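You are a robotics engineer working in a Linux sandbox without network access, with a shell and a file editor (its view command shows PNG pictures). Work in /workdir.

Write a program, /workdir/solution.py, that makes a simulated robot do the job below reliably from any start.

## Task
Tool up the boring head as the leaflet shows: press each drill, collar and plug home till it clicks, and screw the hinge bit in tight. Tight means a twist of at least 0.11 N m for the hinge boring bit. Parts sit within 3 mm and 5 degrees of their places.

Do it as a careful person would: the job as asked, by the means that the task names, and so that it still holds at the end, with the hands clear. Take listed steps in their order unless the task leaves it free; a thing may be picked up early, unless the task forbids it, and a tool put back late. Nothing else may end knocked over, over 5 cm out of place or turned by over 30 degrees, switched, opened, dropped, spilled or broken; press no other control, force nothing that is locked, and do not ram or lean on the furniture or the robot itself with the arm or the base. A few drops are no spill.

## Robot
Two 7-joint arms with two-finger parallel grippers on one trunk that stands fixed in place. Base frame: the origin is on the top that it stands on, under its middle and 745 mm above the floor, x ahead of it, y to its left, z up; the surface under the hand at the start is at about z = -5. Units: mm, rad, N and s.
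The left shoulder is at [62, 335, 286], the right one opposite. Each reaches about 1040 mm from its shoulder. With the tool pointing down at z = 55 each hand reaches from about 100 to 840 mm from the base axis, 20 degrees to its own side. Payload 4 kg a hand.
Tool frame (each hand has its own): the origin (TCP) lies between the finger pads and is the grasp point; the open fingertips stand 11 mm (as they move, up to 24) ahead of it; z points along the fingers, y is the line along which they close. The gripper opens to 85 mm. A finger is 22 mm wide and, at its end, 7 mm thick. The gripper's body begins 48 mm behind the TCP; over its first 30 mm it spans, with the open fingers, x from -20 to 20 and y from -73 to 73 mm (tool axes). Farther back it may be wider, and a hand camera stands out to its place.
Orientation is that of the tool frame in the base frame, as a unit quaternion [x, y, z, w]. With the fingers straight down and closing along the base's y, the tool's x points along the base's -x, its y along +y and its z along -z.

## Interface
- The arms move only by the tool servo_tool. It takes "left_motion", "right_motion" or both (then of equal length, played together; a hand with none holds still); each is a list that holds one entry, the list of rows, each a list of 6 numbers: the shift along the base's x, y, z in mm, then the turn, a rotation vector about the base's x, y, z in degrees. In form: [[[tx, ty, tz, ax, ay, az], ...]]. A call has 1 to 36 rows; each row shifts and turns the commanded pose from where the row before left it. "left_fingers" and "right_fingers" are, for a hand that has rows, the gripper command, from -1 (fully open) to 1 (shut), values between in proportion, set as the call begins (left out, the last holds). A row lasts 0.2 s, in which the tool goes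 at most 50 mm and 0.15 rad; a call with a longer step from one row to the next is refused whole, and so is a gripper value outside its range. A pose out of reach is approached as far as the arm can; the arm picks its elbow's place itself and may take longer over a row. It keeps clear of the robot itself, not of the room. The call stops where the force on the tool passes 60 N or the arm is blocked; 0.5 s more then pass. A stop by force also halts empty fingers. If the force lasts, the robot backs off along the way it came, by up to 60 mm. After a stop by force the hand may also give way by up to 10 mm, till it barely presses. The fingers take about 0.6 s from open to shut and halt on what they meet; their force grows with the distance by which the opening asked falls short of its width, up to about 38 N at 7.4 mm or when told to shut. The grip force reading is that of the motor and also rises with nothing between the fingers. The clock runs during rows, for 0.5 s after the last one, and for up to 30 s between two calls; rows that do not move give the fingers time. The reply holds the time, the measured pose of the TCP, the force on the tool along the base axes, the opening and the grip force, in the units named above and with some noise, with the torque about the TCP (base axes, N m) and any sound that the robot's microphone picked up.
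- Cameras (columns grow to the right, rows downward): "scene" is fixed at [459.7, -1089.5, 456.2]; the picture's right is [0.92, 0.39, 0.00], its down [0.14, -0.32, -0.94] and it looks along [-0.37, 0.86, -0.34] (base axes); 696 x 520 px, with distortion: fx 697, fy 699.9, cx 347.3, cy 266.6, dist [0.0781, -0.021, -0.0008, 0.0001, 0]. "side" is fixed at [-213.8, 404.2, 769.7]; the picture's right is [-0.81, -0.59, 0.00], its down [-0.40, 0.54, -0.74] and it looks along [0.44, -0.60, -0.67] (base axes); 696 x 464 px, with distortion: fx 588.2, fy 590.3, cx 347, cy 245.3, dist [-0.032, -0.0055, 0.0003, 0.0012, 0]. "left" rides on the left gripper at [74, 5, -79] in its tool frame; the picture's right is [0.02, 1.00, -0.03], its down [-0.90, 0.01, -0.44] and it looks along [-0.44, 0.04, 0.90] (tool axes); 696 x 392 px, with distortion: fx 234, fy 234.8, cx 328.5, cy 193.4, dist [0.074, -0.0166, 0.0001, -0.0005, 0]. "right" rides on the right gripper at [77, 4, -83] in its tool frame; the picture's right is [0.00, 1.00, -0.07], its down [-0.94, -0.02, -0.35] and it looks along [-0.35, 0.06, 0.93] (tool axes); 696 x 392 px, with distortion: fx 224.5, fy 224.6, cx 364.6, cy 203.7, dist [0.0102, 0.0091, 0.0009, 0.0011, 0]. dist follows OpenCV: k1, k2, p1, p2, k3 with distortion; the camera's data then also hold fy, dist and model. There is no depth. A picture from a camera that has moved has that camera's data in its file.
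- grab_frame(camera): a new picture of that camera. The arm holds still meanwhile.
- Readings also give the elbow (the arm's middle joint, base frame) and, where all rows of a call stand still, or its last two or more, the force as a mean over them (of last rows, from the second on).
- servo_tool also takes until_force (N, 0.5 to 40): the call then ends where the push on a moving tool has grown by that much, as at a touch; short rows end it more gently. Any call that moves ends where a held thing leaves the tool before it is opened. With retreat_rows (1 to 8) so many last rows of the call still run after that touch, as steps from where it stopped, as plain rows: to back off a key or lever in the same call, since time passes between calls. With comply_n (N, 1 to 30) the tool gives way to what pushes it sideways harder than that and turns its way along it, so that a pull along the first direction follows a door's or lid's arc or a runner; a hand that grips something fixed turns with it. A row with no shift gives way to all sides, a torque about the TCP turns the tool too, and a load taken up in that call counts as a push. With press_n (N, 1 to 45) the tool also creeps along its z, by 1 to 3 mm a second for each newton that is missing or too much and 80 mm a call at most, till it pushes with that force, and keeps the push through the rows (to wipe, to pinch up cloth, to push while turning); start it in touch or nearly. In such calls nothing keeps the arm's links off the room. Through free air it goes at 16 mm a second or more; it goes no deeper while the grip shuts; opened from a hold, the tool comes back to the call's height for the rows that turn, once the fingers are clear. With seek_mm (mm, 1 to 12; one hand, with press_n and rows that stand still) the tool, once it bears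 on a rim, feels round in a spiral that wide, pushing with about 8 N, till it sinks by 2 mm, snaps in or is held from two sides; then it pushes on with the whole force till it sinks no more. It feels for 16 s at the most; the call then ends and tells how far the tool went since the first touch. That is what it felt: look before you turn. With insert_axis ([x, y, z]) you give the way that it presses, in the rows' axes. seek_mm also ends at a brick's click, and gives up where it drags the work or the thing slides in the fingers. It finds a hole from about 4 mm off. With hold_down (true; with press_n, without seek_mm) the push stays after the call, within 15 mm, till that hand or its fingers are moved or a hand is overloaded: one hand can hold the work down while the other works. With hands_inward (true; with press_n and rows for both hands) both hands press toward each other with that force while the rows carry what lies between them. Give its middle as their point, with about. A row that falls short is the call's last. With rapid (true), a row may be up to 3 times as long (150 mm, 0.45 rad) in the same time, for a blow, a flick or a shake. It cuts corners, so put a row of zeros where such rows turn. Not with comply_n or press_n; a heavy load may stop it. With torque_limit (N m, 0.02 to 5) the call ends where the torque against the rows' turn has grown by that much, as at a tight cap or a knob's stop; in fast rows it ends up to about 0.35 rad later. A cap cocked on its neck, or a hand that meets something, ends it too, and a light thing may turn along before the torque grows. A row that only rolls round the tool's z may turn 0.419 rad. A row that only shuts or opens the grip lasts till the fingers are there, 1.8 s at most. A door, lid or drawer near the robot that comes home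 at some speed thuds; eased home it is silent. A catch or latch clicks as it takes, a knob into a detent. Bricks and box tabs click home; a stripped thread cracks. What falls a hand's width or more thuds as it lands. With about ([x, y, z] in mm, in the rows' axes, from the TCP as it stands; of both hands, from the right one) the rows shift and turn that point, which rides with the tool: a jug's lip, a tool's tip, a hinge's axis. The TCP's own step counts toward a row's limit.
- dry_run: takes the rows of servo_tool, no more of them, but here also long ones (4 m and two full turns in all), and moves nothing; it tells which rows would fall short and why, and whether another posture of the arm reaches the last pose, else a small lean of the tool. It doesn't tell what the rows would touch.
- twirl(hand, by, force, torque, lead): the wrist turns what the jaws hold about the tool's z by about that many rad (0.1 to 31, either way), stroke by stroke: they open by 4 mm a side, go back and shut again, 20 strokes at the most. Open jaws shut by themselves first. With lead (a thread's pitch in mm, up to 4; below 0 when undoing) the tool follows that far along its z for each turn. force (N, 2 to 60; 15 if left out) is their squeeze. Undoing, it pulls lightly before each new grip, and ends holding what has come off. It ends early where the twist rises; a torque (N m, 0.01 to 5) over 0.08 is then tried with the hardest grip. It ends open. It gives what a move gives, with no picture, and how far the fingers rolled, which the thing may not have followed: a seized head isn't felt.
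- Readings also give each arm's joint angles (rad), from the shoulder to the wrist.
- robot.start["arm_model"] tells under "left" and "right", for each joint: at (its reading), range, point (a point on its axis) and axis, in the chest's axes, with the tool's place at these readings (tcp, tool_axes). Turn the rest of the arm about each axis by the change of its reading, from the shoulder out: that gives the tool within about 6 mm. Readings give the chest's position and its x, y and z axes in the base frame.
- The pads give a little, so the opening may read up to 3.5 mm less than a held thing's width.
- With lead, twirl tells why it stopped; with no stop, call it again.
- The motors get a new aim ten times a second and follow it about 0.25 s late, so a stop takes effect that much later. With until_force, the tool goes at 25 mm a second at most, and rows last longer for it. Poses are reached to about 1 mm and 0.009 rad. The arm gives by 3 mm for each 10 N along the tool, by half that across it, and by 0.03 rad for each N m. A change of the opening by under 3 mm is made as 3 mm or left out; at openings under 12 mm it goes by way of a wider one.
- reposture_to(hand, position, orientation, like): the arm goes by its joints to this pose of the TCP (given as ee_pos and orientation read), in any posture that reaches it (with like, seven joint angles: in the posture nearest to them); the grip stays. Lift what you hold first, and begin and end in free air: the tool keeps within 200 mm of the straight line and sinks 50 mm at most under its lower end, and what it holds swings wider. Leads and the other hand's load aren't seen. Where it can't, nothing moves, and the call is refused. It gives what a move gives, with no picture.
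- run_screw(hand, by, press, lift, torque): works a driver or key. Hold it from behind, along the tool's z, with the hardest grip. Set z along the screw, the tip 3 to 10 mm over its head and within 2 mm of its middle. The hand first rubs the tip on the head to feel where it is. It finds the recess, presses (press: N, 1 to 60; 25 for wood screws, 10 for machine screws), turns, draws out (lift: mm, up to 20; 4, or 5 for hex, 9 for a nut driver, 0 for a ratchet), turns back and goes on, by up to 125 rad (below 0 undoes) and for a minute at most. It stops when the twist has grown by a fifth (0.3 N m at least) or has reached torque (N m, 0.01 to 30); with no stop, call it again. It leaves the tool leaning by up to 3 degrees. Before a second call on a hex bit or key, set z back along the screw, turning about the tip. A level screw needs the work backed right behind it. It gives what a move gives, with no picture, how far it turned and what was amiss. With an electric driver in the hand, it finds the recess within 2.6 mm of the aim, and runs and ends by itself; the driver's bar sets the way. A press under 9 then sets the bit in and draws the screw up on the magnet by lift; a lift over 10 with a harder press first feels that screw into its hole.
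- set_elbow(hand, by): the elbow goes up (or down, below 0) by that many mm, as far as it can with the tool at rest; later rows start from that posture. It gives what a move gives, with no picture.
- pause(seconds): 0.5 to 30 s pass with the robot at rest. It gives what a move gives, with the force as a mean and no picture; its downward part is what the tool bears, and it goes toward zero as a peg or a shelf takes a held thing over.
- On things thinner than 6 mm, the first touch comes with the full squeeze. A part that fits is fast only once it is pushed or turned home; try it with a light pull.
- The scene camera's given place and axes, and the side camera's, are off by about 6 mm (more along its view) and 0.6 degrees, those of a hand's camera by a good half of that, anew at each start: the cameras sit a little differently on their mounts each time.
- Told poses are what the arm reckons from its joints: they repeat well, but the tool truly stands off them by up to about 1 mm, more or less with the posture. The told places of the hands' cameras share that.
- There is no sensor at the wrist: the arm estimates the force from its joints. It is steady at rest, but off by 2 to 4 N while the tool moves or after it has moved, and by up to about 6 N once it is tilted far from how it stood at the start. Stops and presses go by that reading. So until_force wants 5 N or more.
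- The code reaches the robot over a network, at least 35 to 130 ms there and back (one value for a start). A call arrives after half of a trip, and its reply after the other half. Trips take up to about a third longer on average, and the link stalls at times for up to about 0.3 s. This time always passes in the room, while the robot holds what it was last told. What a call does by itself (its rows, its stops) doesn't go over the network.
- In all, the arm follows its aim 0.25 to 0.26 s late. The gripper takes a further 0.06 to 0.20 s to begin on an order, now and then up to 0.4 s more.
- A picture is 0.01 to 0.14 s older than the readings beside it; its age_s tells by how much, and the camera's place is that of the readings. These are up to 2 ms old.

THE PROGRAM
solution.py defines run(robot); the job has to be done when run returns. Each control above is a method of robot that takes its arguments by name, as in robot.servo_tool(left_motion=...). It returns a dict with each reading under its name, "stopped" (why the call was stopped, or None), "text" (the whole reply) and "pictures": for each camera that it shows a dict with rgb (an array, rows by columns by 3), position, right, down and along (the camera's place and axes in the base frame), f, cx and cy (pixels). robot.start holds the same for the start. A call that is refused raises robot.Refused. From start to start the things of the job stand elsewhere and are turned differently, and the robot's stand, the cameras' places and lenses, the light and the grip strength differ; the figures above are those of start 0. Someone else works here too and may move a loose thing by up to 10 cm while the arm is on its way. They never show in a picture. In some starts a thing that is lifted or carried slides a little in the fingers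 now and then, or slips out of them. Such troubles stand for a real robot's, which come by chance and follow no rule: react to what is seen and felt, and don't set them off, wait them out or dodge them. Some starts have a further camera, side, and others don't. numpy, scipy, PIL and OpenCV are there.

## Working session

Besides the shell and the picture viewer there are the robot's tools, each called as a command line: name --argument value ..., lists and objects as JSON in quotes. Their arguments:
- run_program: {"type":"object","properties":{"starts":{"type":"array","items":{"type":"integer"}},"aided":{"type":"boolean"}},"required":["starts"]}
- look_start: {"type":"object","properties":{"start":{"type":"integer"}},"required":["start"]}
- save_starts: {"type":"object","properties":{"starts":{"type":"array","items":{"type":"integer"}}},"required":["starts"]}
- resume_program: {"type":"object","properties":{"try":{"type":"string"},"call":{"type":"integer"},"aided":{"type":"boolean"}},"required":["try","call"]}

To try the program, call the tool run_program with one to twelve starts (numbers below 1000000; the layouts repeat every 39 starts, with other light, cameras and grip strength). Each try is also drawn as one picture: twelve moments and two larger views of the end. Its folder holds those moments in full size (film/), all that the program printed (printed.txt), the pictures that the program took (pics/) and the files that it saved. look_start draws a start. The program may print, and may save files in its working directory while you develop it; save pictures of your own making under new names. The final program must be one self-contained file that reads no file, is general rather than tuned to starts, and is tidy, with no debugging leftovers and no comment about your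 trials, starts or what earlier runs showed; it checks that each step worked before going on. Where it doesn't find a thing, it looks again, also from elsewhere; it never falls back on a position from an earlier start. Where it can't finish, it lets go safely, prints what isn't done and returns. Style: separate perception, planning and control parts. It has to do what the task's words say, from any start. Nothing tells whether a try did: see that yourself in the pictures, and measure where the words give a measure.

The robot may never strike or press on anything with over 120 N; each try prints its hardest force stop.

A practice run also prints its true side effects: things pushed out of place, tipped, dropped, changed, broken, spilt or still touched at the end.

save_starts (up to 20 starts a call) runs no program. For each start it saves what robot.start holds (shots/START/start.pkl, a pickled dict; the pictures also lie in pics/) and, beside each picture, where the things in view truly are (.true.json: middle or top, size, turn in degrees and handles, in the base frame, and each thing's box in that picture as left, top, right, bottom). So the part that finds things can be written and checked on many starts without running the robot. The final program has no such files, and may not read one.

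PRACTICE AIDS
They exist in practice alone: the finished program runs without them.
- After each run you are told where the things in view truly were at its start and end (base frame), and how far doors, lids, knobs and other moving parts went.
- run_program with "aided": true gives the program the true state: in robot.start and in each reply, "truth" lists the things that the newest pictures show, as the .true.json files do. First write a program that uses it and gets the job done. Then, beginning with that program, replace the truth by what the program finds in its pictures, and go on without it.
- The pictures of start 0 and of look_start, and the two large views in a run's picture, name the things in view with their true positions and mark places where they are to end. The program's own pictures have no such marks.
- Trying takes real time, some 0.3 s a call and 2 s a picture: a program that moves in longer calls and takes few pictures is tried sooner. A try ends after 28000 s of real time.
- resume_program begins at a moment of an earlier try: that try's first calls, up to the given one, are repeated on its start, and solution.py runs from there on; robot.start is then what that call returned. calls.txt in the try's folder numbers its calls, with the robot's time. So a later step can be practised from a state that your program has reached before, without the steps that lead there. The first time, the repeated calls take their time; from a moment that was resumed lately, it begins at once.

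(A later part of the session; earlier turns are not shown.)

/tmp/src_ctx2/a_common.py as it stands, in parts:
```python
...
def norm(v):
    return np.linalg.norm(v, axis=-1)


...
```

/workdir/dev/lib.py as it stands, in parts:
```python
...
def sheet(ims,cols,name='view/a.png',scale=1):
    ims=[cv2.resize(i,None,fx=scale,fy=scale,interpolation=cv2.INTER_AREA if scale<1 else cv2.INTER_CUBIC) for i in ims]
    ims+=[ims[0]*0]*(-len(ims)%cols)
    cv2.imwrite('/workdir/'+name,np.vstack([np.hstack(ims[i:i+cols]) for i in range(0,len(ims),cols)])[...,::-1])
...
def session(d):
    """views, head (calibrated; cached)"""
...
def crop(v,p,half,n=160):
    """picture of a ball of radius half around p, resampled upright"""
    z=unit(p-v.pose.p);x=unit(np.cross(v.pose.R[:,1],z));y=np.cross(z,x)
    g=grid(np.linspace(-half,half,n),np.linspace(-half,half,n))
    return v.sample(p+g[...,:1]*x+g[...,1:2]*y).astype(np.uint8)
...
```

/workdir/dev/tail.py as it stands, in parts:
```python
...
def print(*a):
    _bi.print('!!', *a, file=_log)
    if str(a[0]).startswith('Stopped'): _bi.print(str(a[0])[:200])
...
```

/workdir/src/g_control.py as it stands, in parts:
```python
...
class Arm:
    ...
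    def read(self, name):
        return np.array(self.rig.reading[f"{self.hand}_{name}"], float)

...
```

```bash
cd /workdir && cat dev/world.py dev/lib.py dev/ed.py dev/s.sh dev/l.sh dev/slid.py; ls runs | tail -30
```

```text
exec(open('/workdir/dev/lib.py').read())
from summ2 import things
class R0:
    def __init__(s,n): s.start=pickle.load(open(f'shots/{n}/start.pkl','rb'))
def world(n):
    t=things(n)
    if n==10: t.append(dict(name='hinge boring bit',centre=[136,-234,9],yaw=-69,tilt=72))
    D=np.array([x['centre'] for x in t if 'drill' in x['name']]);d0=[x for x in t if 'drill' in x['name']][0];an=np.radians(d0['yaw']);B=turn(UP*an);L=D@B;o=B@((L.max(0)+L.min(0))/2+[2,-5,0]);sc=d0['size'][2]/81
    H=Head.from_vector([o[0],o[1],d0['foot_top_z'][0]+84*sc,an,sc])
    b=Bench(Rig(R0(n)));b.head=H
    for lf in [x for x in t if 'leaf' in x['name']]:
        a=np.radians(lf['yaw']);c=np.array(lf['centre'])-heading(a+np.pi/2)*lf['size'][1]/2
        b.leaflet=Leaflet.at([c[0],c[1],a,lf['size'][0]/400],H.bench_z)
    if not b.leaflet: b.leaflet=Leaflet.at([*H.frame.world([0,190,0])[:2],H.yaw,1.05],H.bench_z)
    b.shapes={k:Shape(x,sc) for k,x in SECTIONS.items()}
    b.trays=[Tray(Pose(H.frame.world([u,5,-66*sc]),H.frame.R),sc) for u in(-327,323)]
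    b.holes=list(b.trays[0].places)+list(b.trays[1].places[:4])
    for x in t:
        if 'leaf' in x['name']: continue
        nm=NAMES.get(x['name'],x['name']);sh=b.shapes[nm];c=np.array(x['centre'],float);tl=np.radians(x['tilt'])
        hd=x['yaw']+180
        if nm=='hinge bit': hd={4:97,28:-118,24:10,21:120}.get(n,hd)
        ax=heading(np.radians(hd))*np.sin(tl)+UP*np.cos(tl)
        if 'drill' in nm: p=min(b.holes,key=lambda h:norm((h-c)[:2]))
        else:
            if x['tilt'] in(0,90,72): c[2]=surface_below(c[None],H.solids()[:1]+room_solids(H)[:1]+[k.solid for k in b.trays])[0][0,2]+(sh.lying()[1] if x['tilt'] else sh.middle)
            p=c-sh.middle*ax
        b.loose.append(Part(nm,sh,p,ax))
    for h,a in b.rig.arms.items(): b.rig.reading[h+'_joint angles']=b.parked(a)
    return b
def show(b,ms): return '>'.join(f"{m.hand[0]}{'E%.1f'%m.hold.cost if m.hold.kind=='skew' else round(np.degrees(np.arctan2(m.hold.part.axis[0],-m.hold.part.axis[2]))) or ''}"+(f'({m.cost:.0f})' if m.cost>15 else '')+(f'~{np.degrees(m.put.sweep):.0f}' if m.put.sweep else '') for m in ms)
def upto(b,k):
    for name,socket in STEPS[:k+1]:
        seat=seat_for(name,b.shapes[name],b.head,socket);part=min((p for p in b.loose if p.name==name),key=lambda p:norm(p.p-seat.part.p))
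        if (name,socket)==STEPS[k]: return part,seat
        b.loose.remove(part);b.fitted.append(seat.part)
def why(b,part,at,holds,hands=('left','right')):
    for hand in hands:
        arm=b.rig.arms[hand];sp=b.space(arm,without=part,ahead=True);out=[]
        for h in holds:
            ps=tool_poses(h,at,b.head.frame.R[:,0])
            if not ps: continue
            nm='E' if abs(h.part.axis[1])>.5 else round(np.degrees(np.arctan2(h.part.axis[0],-h.part.axis[2])))
            ps=[p for p in ps if sp.model.in_range(p)]
            if not ps: out.append(f'{nm}:range');continue
            P=np.array([p.p for p in ps]);R=np.array([p.R for p in ps]);G=hand_spheres(h.width+9)
            r=np.array([sp.obstacles.clearance(P+3.5*UP,R,[g]) for g in G]);r0=sp.obstacles.clearance(P,R,hand_spheres(h.width));i=r.min(0).argmax();g=r[:,i].argmin()
            so=(sp.obstacles.distances(ps[i].world(G[g][:,:3])+3.5*UP)-G[g][:,3]).min(1).argmin()
            qs=[sp.model.postures(p) for p,x in zip(ps,r.min(0)) if x>1];qs=[q for q in qs if len(q)]
            out.append(f"{nm}:r{r0.max():.0f}/{r[g,i]:.0f}"+(f"(g{g}@{sp.obstacles.p[so].astype(int)})" if r[g,i]<3.5 else '')+(f"arm{max(sp.arm_room(q).max() for q in qs):.0f}" if qs else ''))
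        print(hand,' '.join(out))
if __name__=='__main__':
  for n in map(int,sys.argv[1:]):
    b=world(n);out=[];t0=time.time()
    for name,socket in STEPS:
        seat=seat_for(name,b.shapes[name],b.head,socket);part=min((p for p in b.loose if p.name==name),key=lambda p:norm(p.p-seat.part.p));t1=time.time()
        import signal
        def hh(*a): raise Setback('t')
        signal.signal(signal.SIGALRM,hh);signal.alarm(40)
        try:
            if 'drill' in name and os.environ.get('LATE'): raise KeyError
            ms=b.route(part,seat);out.append(show(b,ms))
            for h,a in b.rig.arms.items(): b.rig.reading[h+'_joint angles']=ms[-1].put.posture if h==ms[-1].hand else b.parked(a)
        except Setback: out.append('FAIL')
        except KeyError: out.append('')
        signal.alarm(0)
        if time.time()-t1>8: out[-1]+=f'[{time.time()-t1:.0f}s]'
        b.loose.remove(part);b.fitted.append(seat.part)
    print(n,f'{time.time()-t0:.0f}s',' '.join(out[:7]),'|',' '.join(out[7:9]),'|',' '.join(out[9:11]),'|',out[11],flush=True)
import pickle,re,time,sys,glob,json,os
sys.path.insert(0,'/workdir/dev')
from cam import load
exec(''.join(open(f).read() for f in sorted(glob.glob('/workdir/src/*.py'))))
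np.set_printoptions(suppress=True,precision=2,linewidth=200)
def dbg(*a): pass
def load_views(d):
    M={'left':Camera(),'right':Camera()}
    fs=[f[:-4] for f in sorted(glob.glob(d+'/pics/*.png'),key=lambda f:int(os.path.basename(f).split('_')[0])) if not os.path.basename(f).startswith('000_')]
    vs=[]
    for f,l in zip(fs,open(d+'/views.jsonl')):
        m=json.loads(l);assert f.endswith(m['hand'])
        v=View(load(f),M[m['hand']],Pose(np.array(m['p']),Rotation.from_quat(m['q']).as_matrix()),m['open']);v.meta=m;v.hand=m['hand'];v.file=f;vs.append(v)
    return vs,M
def sheet(ims,cols,name='view/a.png',scale=1):
    ims=[cv2.resize(i,None,fx=scale,fy=scale,interpolation=cv2.INTER_AREA if scale<1 else cv2.INTER_CUBIC) for i in ims]
    ims+=[ims[0]*0]*(-len(ims)%cols)
    cv2.imwrite('/workdir/'+name,np.vstack([np.hstack(ims[i:i+cols]) for i in range(0,len(ims),cols)])[...,::-1])
def truths(vs):
    seen={}
    for v in vs:
        for t in v.meta['truth'] or []:
            if not any(t['name']==u['name'] and norm(np.subtract(t['centre'],u['centre']))<8 for u in seen.values()): seen[len(seen)]=t
    return list(seen.values())
def session(d):
    """views, head (calibrated; cached)"""
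    vs,M=load_views(d)
    f=d+'/cal.pkl'
    if not os.path.exists(f):
        H=next(h for h in (find_head(v,-5.) for v in vs) if h)
        H,e=calibrate(vs[:25],H); pickle.dump((H.vector(),{h:M[h].mount for h in M}),open(f,'wb'))
    x,m=pickle.load(open(f,'rb'))
    for h in M: M[h].mount=m[h]
    balance_colours(vs[:25],Head.from_vector(x))
    return vs,Head.from_vector(x)
def crop(v,p,half,n=160):
    """picture of a ball of radius half around p, resampled upright"""
    z=unit(p-v.pose.p);x=unit(np.cross(v.pose.R[:,1],z));y=np.cross(z,x)
    g=grid(np.linspace(-half,half,n),np.linspace(-half,half,n))
    return v.sample(p+g[...,:1]*x+g[...,1:2]*y).astype(np.uint8)
NAMES={'blanking plug':'plug','countersink collar':'collar','hinge boring bit':'hinge bit'}
def pshow(patch,part=None,n=130):
    inv=np.linalg.inv(np.float32([[1 / 3, 1.2, -0.9], [1 / 3, 0, 1.8], [1 / 3, -1.2, -0.9]]))
    im=np.exp(patch.tones@inv)-10; im=np.clip(im*min(3,110/np.median(im)),0,255)*(0.6+0.4*patch.clear[...,None])
    k=n/len(im);im=cv2.resize(im.astype(np.uint8),(n,n))
    if part:
        o,ax,an=patch.frames(part.shape,part.vector()[None]);L=(o+part.shape.points@ax)[0];w=part.shape.weights[int(round(an[0]/part.shape.ANGLES[1]))]
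        px=(L[:,:2]*patch.zoom/L[:,2:]+patch.n+0.5)*k-0.5
        for (x,y),ww in zip(px,w):
            if ww>0 and 0<=x<n-1 and 0<=y<n-1: im[int(round(y)),int(round(x))]=(255,255,0) if ww>1 else (255,0,255)
    return im
def wire(v,solids,im=None,col=(0,255,0),k=1):
    im=cv2.resize(np.clip(v.rgb*min(2.5,100/np.median(v.rgb)),0,255).astype(np.uint8),None,fx=k,fy=k) if im is None else im
    for s in solids:
        h=s.half;t=np.linspace(-1,1,40);L=[]
        if s.round:
            L=[np.stack([h[0]*np.cos(t*np.pi),h[0]*np.sin(t*np.pi),0*t+z*h[2]],1) for z in(-1,1)]
            d=unit(np.cross(s.pose.local(v.pose.p),UP));L+=[q*d*h[0]+t[:,None]*UP*h[2] for q in(-1,1)]
        else: L=[np.roll(np.stack([t,0*t+a,0*t+b],1),r,1)*h for r in range(3) for a in(-1,1) for b in(-1,1)]
        for l in L:
            w=s.pose.world(l);ok=v.sees(w,[s]) | v.sees(w+unit(v.pose.p-w),[s])
            for x,y in (v.project(w)[ok]+0.5)*k-0.5: im[int(round(y)),int(round(x))]=col
    return im
def cut(v,im,p,n,k=1):
    x,y=(v.project(np.array(p,float))*k).astype(int);im=np.pad(im,((n,n),(n,n),(0,0)));return im[y+n//2:y+n//2+n,x+n//2:x+n//2+n]
def topview(solids,c,half=110,n=260,z0=-10):
    g=grid(np.linspace(-half,half,n),np.linspace(half,-half,n))+[c[0],c[1],0];o=np.array([c[0],c[1],20000.]);d=np.full((n,n),np.inf)
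    for s in solids:
        if s.pose.p[2]<420: d=np.minimum(d,s.entry(o,g-o))
    z=np.nan_to_num(20000*(1-d),neginf=-20)
    return cv2.applyColorMap(np.uint8(np.clip(np.sqrt(np.maximum(z-z0+3,0))*17,0,255)),cv2.COLORMAP_TURBO)[...,::-1].copy()
def sub(f,a,b,n=1):
    f='/workdir/src/'+{'a':'a_common','b':'b_percept','c':'c_parts','d':'d_kin','e':'e_plan','f':'f_moves','g':'g_control','h':'h_job','i':'i_fit'}[f]+'.py'
    s=open(f).read()
    if isinstance(a,tuple):
        i=s.index(a[0]);j=s.index(a[1],i+1) if a[1] else len(s);s=s[:i]+b+s[j:]
    else:
        assert a in s,(f,a);s=s.replace(a,b,n)
    open(f,'w').write(s)
for d in runs/$1_start*; do echo "== ${d#*start}: $(grep -c . $d/log.txt) refused $(grep -c REFUSED $d/log.txt) seeks $(grep -c 'seek_mm' $d/log.txt) thuds $(grep -c thud $d/log.txt) strokes $(grep '# stroke' $d/log.txt | tail -1 | cut -c10-) $(grep '# touch' $d/log.txt| cut -c3-12|tr '\n' ' ')"; grep '^!!' $d/log.txt | cut -c4-${2:-90} | uniq -c | head -${3:-8} | sed 's/^ *//'; done
# usage: l.sh RUN from to  (call numbers)
awk -v a=$2 -v b=$3 '$1+0>0{n=$1} n>=a&&n<=b' runs/$1/log.txt | sed -E "s/ [0-9]+s\/[0-9]+//; s/servo //; s/motion=//; s/,0,0,0,([0-9]+)\]/|\1]/; s/, /,/g; s/'dq': [0-9.]+,'q': \[[^]]*\]//; s/the force on the tool changed[^']*/touch/; s/\{\}//; s/ T -?[0-9.]+//; s/'//g" | cut -c1-${4:-170}
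import re,sys,glob
for d in sorted(glob.glob(f'runs/{sys.argv[1]}_start*')):
    last=None;out=[];n=0
    for l in open(d+'/log.txt'):
        if l.startswith('# MOVE'): mv=' '.join(l.split('[')[0].split()[2:]).replace('thin ','').replace('thick ','').replace('black ','').replace('orange ','');last=[0,0,0,0];n+=1;flag=False
        m=re.search(r"'slid': \(\[(.*?)\], (-?\d+)\)",l)
        if m and last:
            v=[int(x) for x in m[1].split(',')]+[int(m[2])]
            if max(abs(a-b) for a,b in zip(v[:3],last))>3 or abs(v[3]-last[3])>6:
                out.append(f"  {mv} @{l.split()[0]} {l.split()[2]} {v} o{re.search(r' o ([-0-9.]+)',l)[1]}");last=v;flag=True
        if l.startswith(('# PUT','# touch')):
            pass
            last=None
    print(d[-7:],n);print('\n'.join(out)) if out else 0
012_start36
013_start36
014_start23
015_start23
016_start23
017_start11
017_start12
017_start13
017_start2
017_start3
017_start5
017_start6
017_start7
017_start8
017_start9
018_start9
019_start9
020_start9
021_start14
021_start15
021_start16
021_start17
021_start18
021_start19
021_start20
021_start21
021_start22
021_start24
021_start25
021_start6
```

```bash
cd /workdir && ls runs/021_start20 runs/021_start20/film | head -40; cat runs/021_start20/printed.txt | tail -5; sh dev/s.sh 021; python3 dev/slid.py 021
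```

```text
runs/021_start20:
cal.pkl
calls.txt
film
film.png
log.txt
pics
printed.txt
solution.py
views.jsonl

runs/021_start20/film:
00_0s.png
01_34s.png
02_64s.png
03_103s.png
04_147s.png
05_230s.png
06_287s.png
07_395s.png
08_542s.png
09_709s.png
10_786s.png
11_911s.png
Stopped: no way was found to bring the hinge bit to its seat. Not done: hinge bit at socket 10
== 14: 851 refused 0 seeks 0 thuds 0 strokes 0.37 0.42 19.2 touch 5.56 
1 the thin orange drill slipped in the fingers
1 the thin orange drill is not where it was
1 the thin black drill slipped in the fingers
1 the collar slipped in the fingers
1 the collar is not where it was
== 15: 684 refused 0 seeks 5 thuds 0 strokes 0.17 1.64 19.0 touch 5.82 
== 16: 697 refused 0 seeks 1 thuds 0 strokes 0.04 0.78 18.9 touch 5.36 
1 the hinge bit is not where it was
== 17: 674 refused 0 seeks 0 thuds 0 strokes 2.69 0.43 21.5 touch 5.54 
== 18: 794 refused 0 seeks 0 thuds 0 strokes 1.63 0.35 18.4 touch 5.10 
1 the thick orange drill is not where it was
1 the collar is not where it was
1 the collar could not be gripped
== 19: 643 refused 0 seeks 0 thuds 0 strokes 2.4 1.22 24.4 touch 7.13 
== 20: 649 refused 0 seeks 1 thuds 0 strokes  
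1 the left arm stopped on its way: stopped (left hand): the held thing left the tool; the
1 Stopped: no way was found to bring the hinge bit to its seat. Not done: hinge bit at so
== 21: 180 refused 0 seeks 0 thuds 1 strokes  
1 the right arm stopped on its way: stopped (right hand): the held thing left the tool; t
1 Stopped: no way was found to bring the thick black drill to its seat. Not done: thick b
== 22: 848 refused 0 seeks 1 thuds 0 strokes 1.58 0.43 20.4 touch 5.44 
1 the plug slipped in the fingers
1 the plug is not where it was
1 the plug could not be gripped
1 the collar is not where it was
== 24: 298 refused 0 seeks 5 thuds 1 strokes  
1 the right arm stopped on its way: stopped (right hand): the held thing left the tool; t
1 Stopped: no way was found to bring the thin black drill to its seat. Not done: thin bla
== 25: 8 refused 0 seeks 0 thuds 0 strokes  
== 6: 780 refused 2 seeks 0 thuds 0 strokes 0.46 0.73 21.1 touch 5.70 
1 the plug is not where it was
1 the plug could not be gripped
1 the plug is not where it was
1 the collar is not where it was
start14 24
  drill 3 right seat firm @144 servo [1, 0, 22, 0] o4.7
  drill 3 right seat firm @147 repos [-4, 0, -6, 25] o4.7
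  drill 6 left seat firm @312 servo [0, 0, 23, 0] o4.7
  drill 6 left seat firm @315 repos [1, 0, 1, 0] o4.7
  collar 0 right seat firm @518 servo [2, -5, 23, 0] o0.0
  collar 0 right seat firm @519 servo [3, -6, 48, 0] o0.0
start15 18
start16 19
  plug 1 left flat square @281 servo [0, 0, 1, 8] o18.4
  hinge bit 9 right flat skew @467 servo [0, -2, 4, -5] o43.9
start17 18
  plug 8 right flat square @346 servo [1, 0, 0, -11] o18.8
  plug 8 right flat square @365 servo [3, 0, -5, 0] o18.3
start18 19
  drill 2 right seat firm @125 repos [0, 0, 4, 0] o14.8
start19 16
start20 17
  hinge bit 9 left hole square @540 repos [-79, 5, 31, 123] o0.0
start21 1
  drill 0 right seat firm @120 repos [-53, -6, 151, 72] o0.0
start22 21
  drill 4 right seat firm @192 servo [1, -1, -4, 0] o15.6
  drill 5 right seat firm @229 servo [1, 0, -4, 0] o15.6
  plug 1 left flat skew @310 servo [0, 1, 19, 19] o0.0
  plug 1 left flat skew @311 servo [-58, 27, 0, -89] o0.0
  plug 8 left flat square @397 servo [0, -1, -5, 20] o18.8
  plug 8 right seat firm @426 servo [-2, 0, 3, 89] o19.2
start24 6
  drill 6 right seat firm @237 repos [-1, 26, 112, -6] o0.0
start25 0
_start6 21
  plug 1 left flat square @277 servo [0, 0, -1, 10] o18.8
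  plug 1 left seat firm @300 servo [1, 3, 8, 89] o6.1
  plug 1 left seat firm @301 servo [7, 13, 7, 91] o34.8
```

View /workdir/start0/pics/000_side.png

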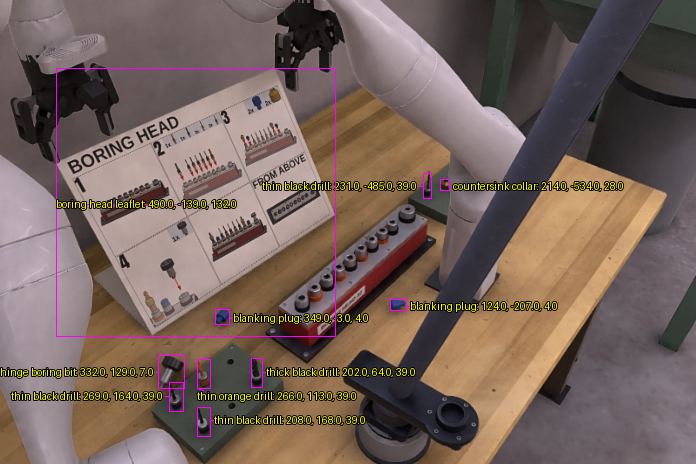

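```bash
cd /workdir && export OMP_NUM_THREADS=1 OPENBLAS_NUM_THREADS=1 && sh dev/l.sh 021_start21 116 160 130 | grep -v '^[0-9]* [lr] \[0,0,0' | head -50; cat > dev/t.py <<'E'
exec(open('/workdir/dev/lib.py').read())
vs,H=session('runs/021_start21')
c=np.array([125,40,13.])
ims=[crop(v,c,70,220) for v in vs if v.meta['n']>120][:8]
print(len(ims))
sheet(ims,4)
E
python3 dev/t.py
```

```text
117 r [0,0,22|4] -> [88.5,152.4,66.0] F [-0.8,0.6,-1.6] o 15.1 {slid: ([0,-1,1],0)}
118 r [0.3,-0.2,50|4] -> [88.9,152.0,116.3] F [0.6,0.4,-0.8] o 15.1 {slid: ([0,0,1],0)}
119 repos r  -> [121.3,65.4,149.7] F [-0.3,1.0,-0.7] o 15.1 {slid: ([0,0,1],0),}
120 repos r  -> [142.3,3.7,173.2] F [0.3,0.1,-1.3] o 0.0 {stopped: the held thing left the tool; the commanded pose is now the mea
!! the right arm stopped on its way: stopped (right hand): the held thing left the tool; the commanded pose is now the measured on
121 repos r  -> [120.0,7.3,166.6] F [-2.1,0.2,-0.2] o 0.0 
123 LOOK right view 27
124 repos r  -> [120.0,-10.3,166.7] F [0.1,0.6,0.0] o 0.0 
126 LOOK right view 28
127 repos r  -> [168.5,26.9,126.3] F [-0.3,-0.7,0.5] o 0.0 
129 LOOK right view 29
130 repos r  -> [155.2,27.7,128.8] F [-0.1,-0.6,-0.3] o 0.0 
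132 LOOK right view 30
133 repos r  -> [-37.7,153.7,198.2] F [0.2,1.1,0.4] o 0.0 
135 LOOK right view 31
136 repos r  -> [164.0,157.4,144.6] F [-1.6,0.5,0.9] o 0.0 
137 repos r  -> [134.9,229.6,199.8] F [-0.6,0.0,-1.4] o 0.0 
139 LOOK right view 32
140 repos r  -> [66.7,-34.7,198.1] F [0.3,0.5,0.7] o 0.0 
142 LOOK right view 33
143 repos r  -> [303.9,29.5,197.6] F [-0.9,1.2,-1.2] o 0.0 
145 LOOK right view 34
146 repos r  -> [336.3,-174.3,214.7] F [0.4,1.9,-0.5] o 0.0 
147 repos r  -> [247.6,-328.9,198.2] F [-0.3,0.6,-0.7] o 0.0 
149 LOOK right view 35
150 repos r  -> [406.7,-264.5,197.9] F [-1.7,0.3,-0.9] o 0.0 
152 LOOK right view 36
153 repos r  -> [351.5,-623.0,197.7] F [-1.3,0.0,-1.0] o 0.0 
155 LOOK right view 37
156 repos r  -> [515.3,-505.7,198.1] F [-0.1,0.3,-1.4] o 0.0 
158 LOOK right view 38
# found thick black drill 0.31 [ 255.25 -286.7     4.22] [-0.61  0.79  0.  ] [ 0.13 -1.18]
!! Stopped: no way was found to bring the thick black drill to its seat. Not done: thick black drill at socket 1,thin black drill 
159 repos r  -> [106.1,-594.5,370.8] F [-1.7,0.6,-1.2] o 0.0 
# END
8
```

View /workdir/view/a.png

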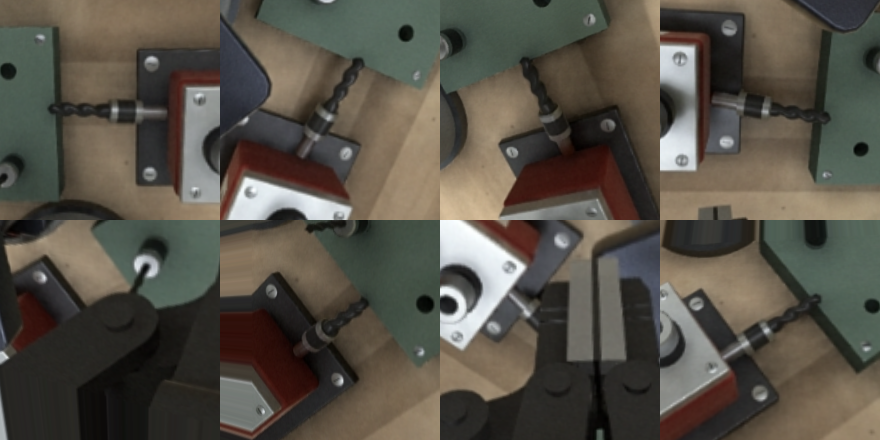

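```bash
cd /workdir && cat > dev/again.py <<'E'
import re,glob,sys,numpy as np,collections
D=collections.defaultdict(list)
for d in sum([glob.glob(f'runs/{r}_start*') for r in sys.argv[1:]],[]):
    ctx='';k=0
    for l in open(d+'/log.txt'):
        if l.startswith('# MOVE'): w=l.split('[')[0].split();hk=w[-1];st=w[-2];ctx='take-'+('up' if hk=='firm' else 'ly');k=0
        if l.startswith('# PUT'): ctx='put-'+st;k=0
        m=re.match(r'# again (.*?) ([0-9.-]+) \[(.*?)\] ',l)
        if m:
            k+=1;D[(m[1].split()[-1],ctx,k)].append((float(m[2]),np.linalg.norm([float(x) for x in m[3].split()])))
        m=re.match(r'# found (.*?) ([0-9.-]+) \[',l)
        if m: D[(m[1].split()[-1],'found',0)].append((float(m[2]),0))
for k in sorted(D):
    a=np.array(D[k]);print(k,len(a),'low',np.sort(a[:,0])[:5],'med',np.median(a[:,0]).round(2),'shift',np.sort(a[:,1])[::-1][:4].round(1),np.median(a[:,1]).round(1))
E
python3 dev/again.py 021 017
```

```text
('bit', 'found', 0) 22 low [0.36 0.4  0.43 0.44 0.45] med 0.48 shift [0. 0. 0. 0.] 0.0
('bit', 'put-flat', 1) 7 low [0.32 0.38 0.48 0.49 0.55] med 0.49 shift [6.5 3.1 3.1 2.5] 2.5
('bit', 'put-hole', 1) 14 low [0.35 0.41 0.45 0.47 0.47] med 0.5 shift [4.4 3.  2.7 2.4] 1.5
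('bit', 'put-thread', 1) 14 low [0.34 0.4  0.42 0.43 0.46] med 0.5 shift [1.5 1.4 1.4 1.3] 0.8
('bit', 'take-ly', 1) 23 low [0.32 0.41 0.41 0.43 0.45] med 0.51 shift [5.8 3.3 2.5 2. ] 0.9
('bit', 'take-ly', 2) 22 low [0.36 0.36 0.4  0.41 0.44] med 0.5 shift [3.2 3.  2.7 2.7] 1.4
('bit', 'take-up', 1) 14 low [0.35 0.38 0.41 0.42 0.43] med 0.51 shift [1.8 1.1 0.9 0.9] 0.6
('bit', 'take-up', 2) 14 low [0.31 0.39 0.39 0.41 0.44] med 0.49 shift [2.  0.9 0.8 0.8] 0.6
('collar', 'found', 0) 61 low [0.5  0.51 0.51 0.54 0.54] med 0.66 shift [0. 0. 0. 0.] 0.0
('collar', 'put-flat', 1) 1 low [0.62] med 0.62 shift [2.] 2.0
('collar', 'put-seat', 1) 32 low [0.28 0.32 0.34 0.35 0.39] med 0.46 shift [3.3 2.4 1.8 1.8] 0.7
('collar', 'take-ly', 1) 1 low [0.43] med 0.43 shift [1.7] 1.7
('collar', 'take-ly', 2) 1 low [0.37] med 0.37 shift [1.6] 1.6
('collar', 'take-up', 1) 55 low [0.03 0.03 0.12 0.12 0.58] med 0.7 shift [16.4 14.5 10.5  8. ] 0.5
('collar', 'take-up', 2) 34 low [0.54 0.58 0.58 0.61 0.62] med 0.68 shift [2.5 1.8 1.2 1.2] 0.5
('drill', 'found', 0) 151 low [0.31 0.35 0.36 0.37 0.37] med 0.45 shift [0. 0. 0. 0.] 0.0
('drill', 'put-flat', 1) 1 low [0.52] med 0.52 shift [1.] 1.0
('drill', 'put-hole', 1) 2 low [0.48 0.49] med 0.48 shift [2.4 0.4] 1.4
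('drill', 'put-seat', 1) 133 low [0.18 0.2  0.22 0.25 0.25] med 0.38 shift [17.2 16.9 11.8 10.9] 1.1
('drill', 'take-ly', 1) 2 low [0.47 0.5 ] med 0.48 shift [0.9 0.5] 0.7
('drill', 'take-ly', 2) 2 low [0.47 0.49] med 0.48 shift [0.9 0.8] 0.8
('drill', 'take-up', 1) 139 low [0.1  0.31 0.37 0.38 0.4 ] med 0.47 shift [2.7 2.3 2.3 2.2] 0.9
('drill', 'take-up', 2) 138 low [0.31 0.35 0.37 0.37 0.37] med 0.46 shift [3.2 3.  3.  2.8] 1.0
('plug', 'found', 0) 52 low [0.47 0.49 0.5  0.51 0.51] med 0.55 shift [0. 0. 0. 0.] 0.0
('plug', 'put-flat', 1) 47 low [0.24 0.28 0.51 0.52 0.52] med 0.58 shift [9.4 6.4 6.1 5.6] 1.9
('plug', 'put-hole', 1) 23 low [0.08 0.12 0.13 0.17 0.22] med 0.65 shift [5.3 5.1 5.1 4.9] 1.2
('plug', 'put-seat', 1) 36 low [0.48 0.51 0.51 0.51 0.51] med 0.56 shift [1.5 1.2 1.  0.9] 0.5
('plug', 'take-ly', 1) 79 low [0.06 0.39 0.45 0.46 0.47] med 0.57 shift [9.3 5.5 5.4 5. ] 1.2
('plug', 'take-ly', 2) 75 low [0.32 0.42 0.45 0.45 0.46] med 0.56 shift [8.3 5.3 5.1 4.5] 1.1
('plug', 'take-up', 1) 45 low [0.1  0.1  0.11 0.18 0.18] med 0.7 shift [20.4 15.6 15.2 15.1] 0.9
('plug', 'take-up', 2) 38 low [0.26 0.37 0.58 0.59 0.6 ] med 0.67 shift [1.4 1.3 1.3 1.3] 0.9
```

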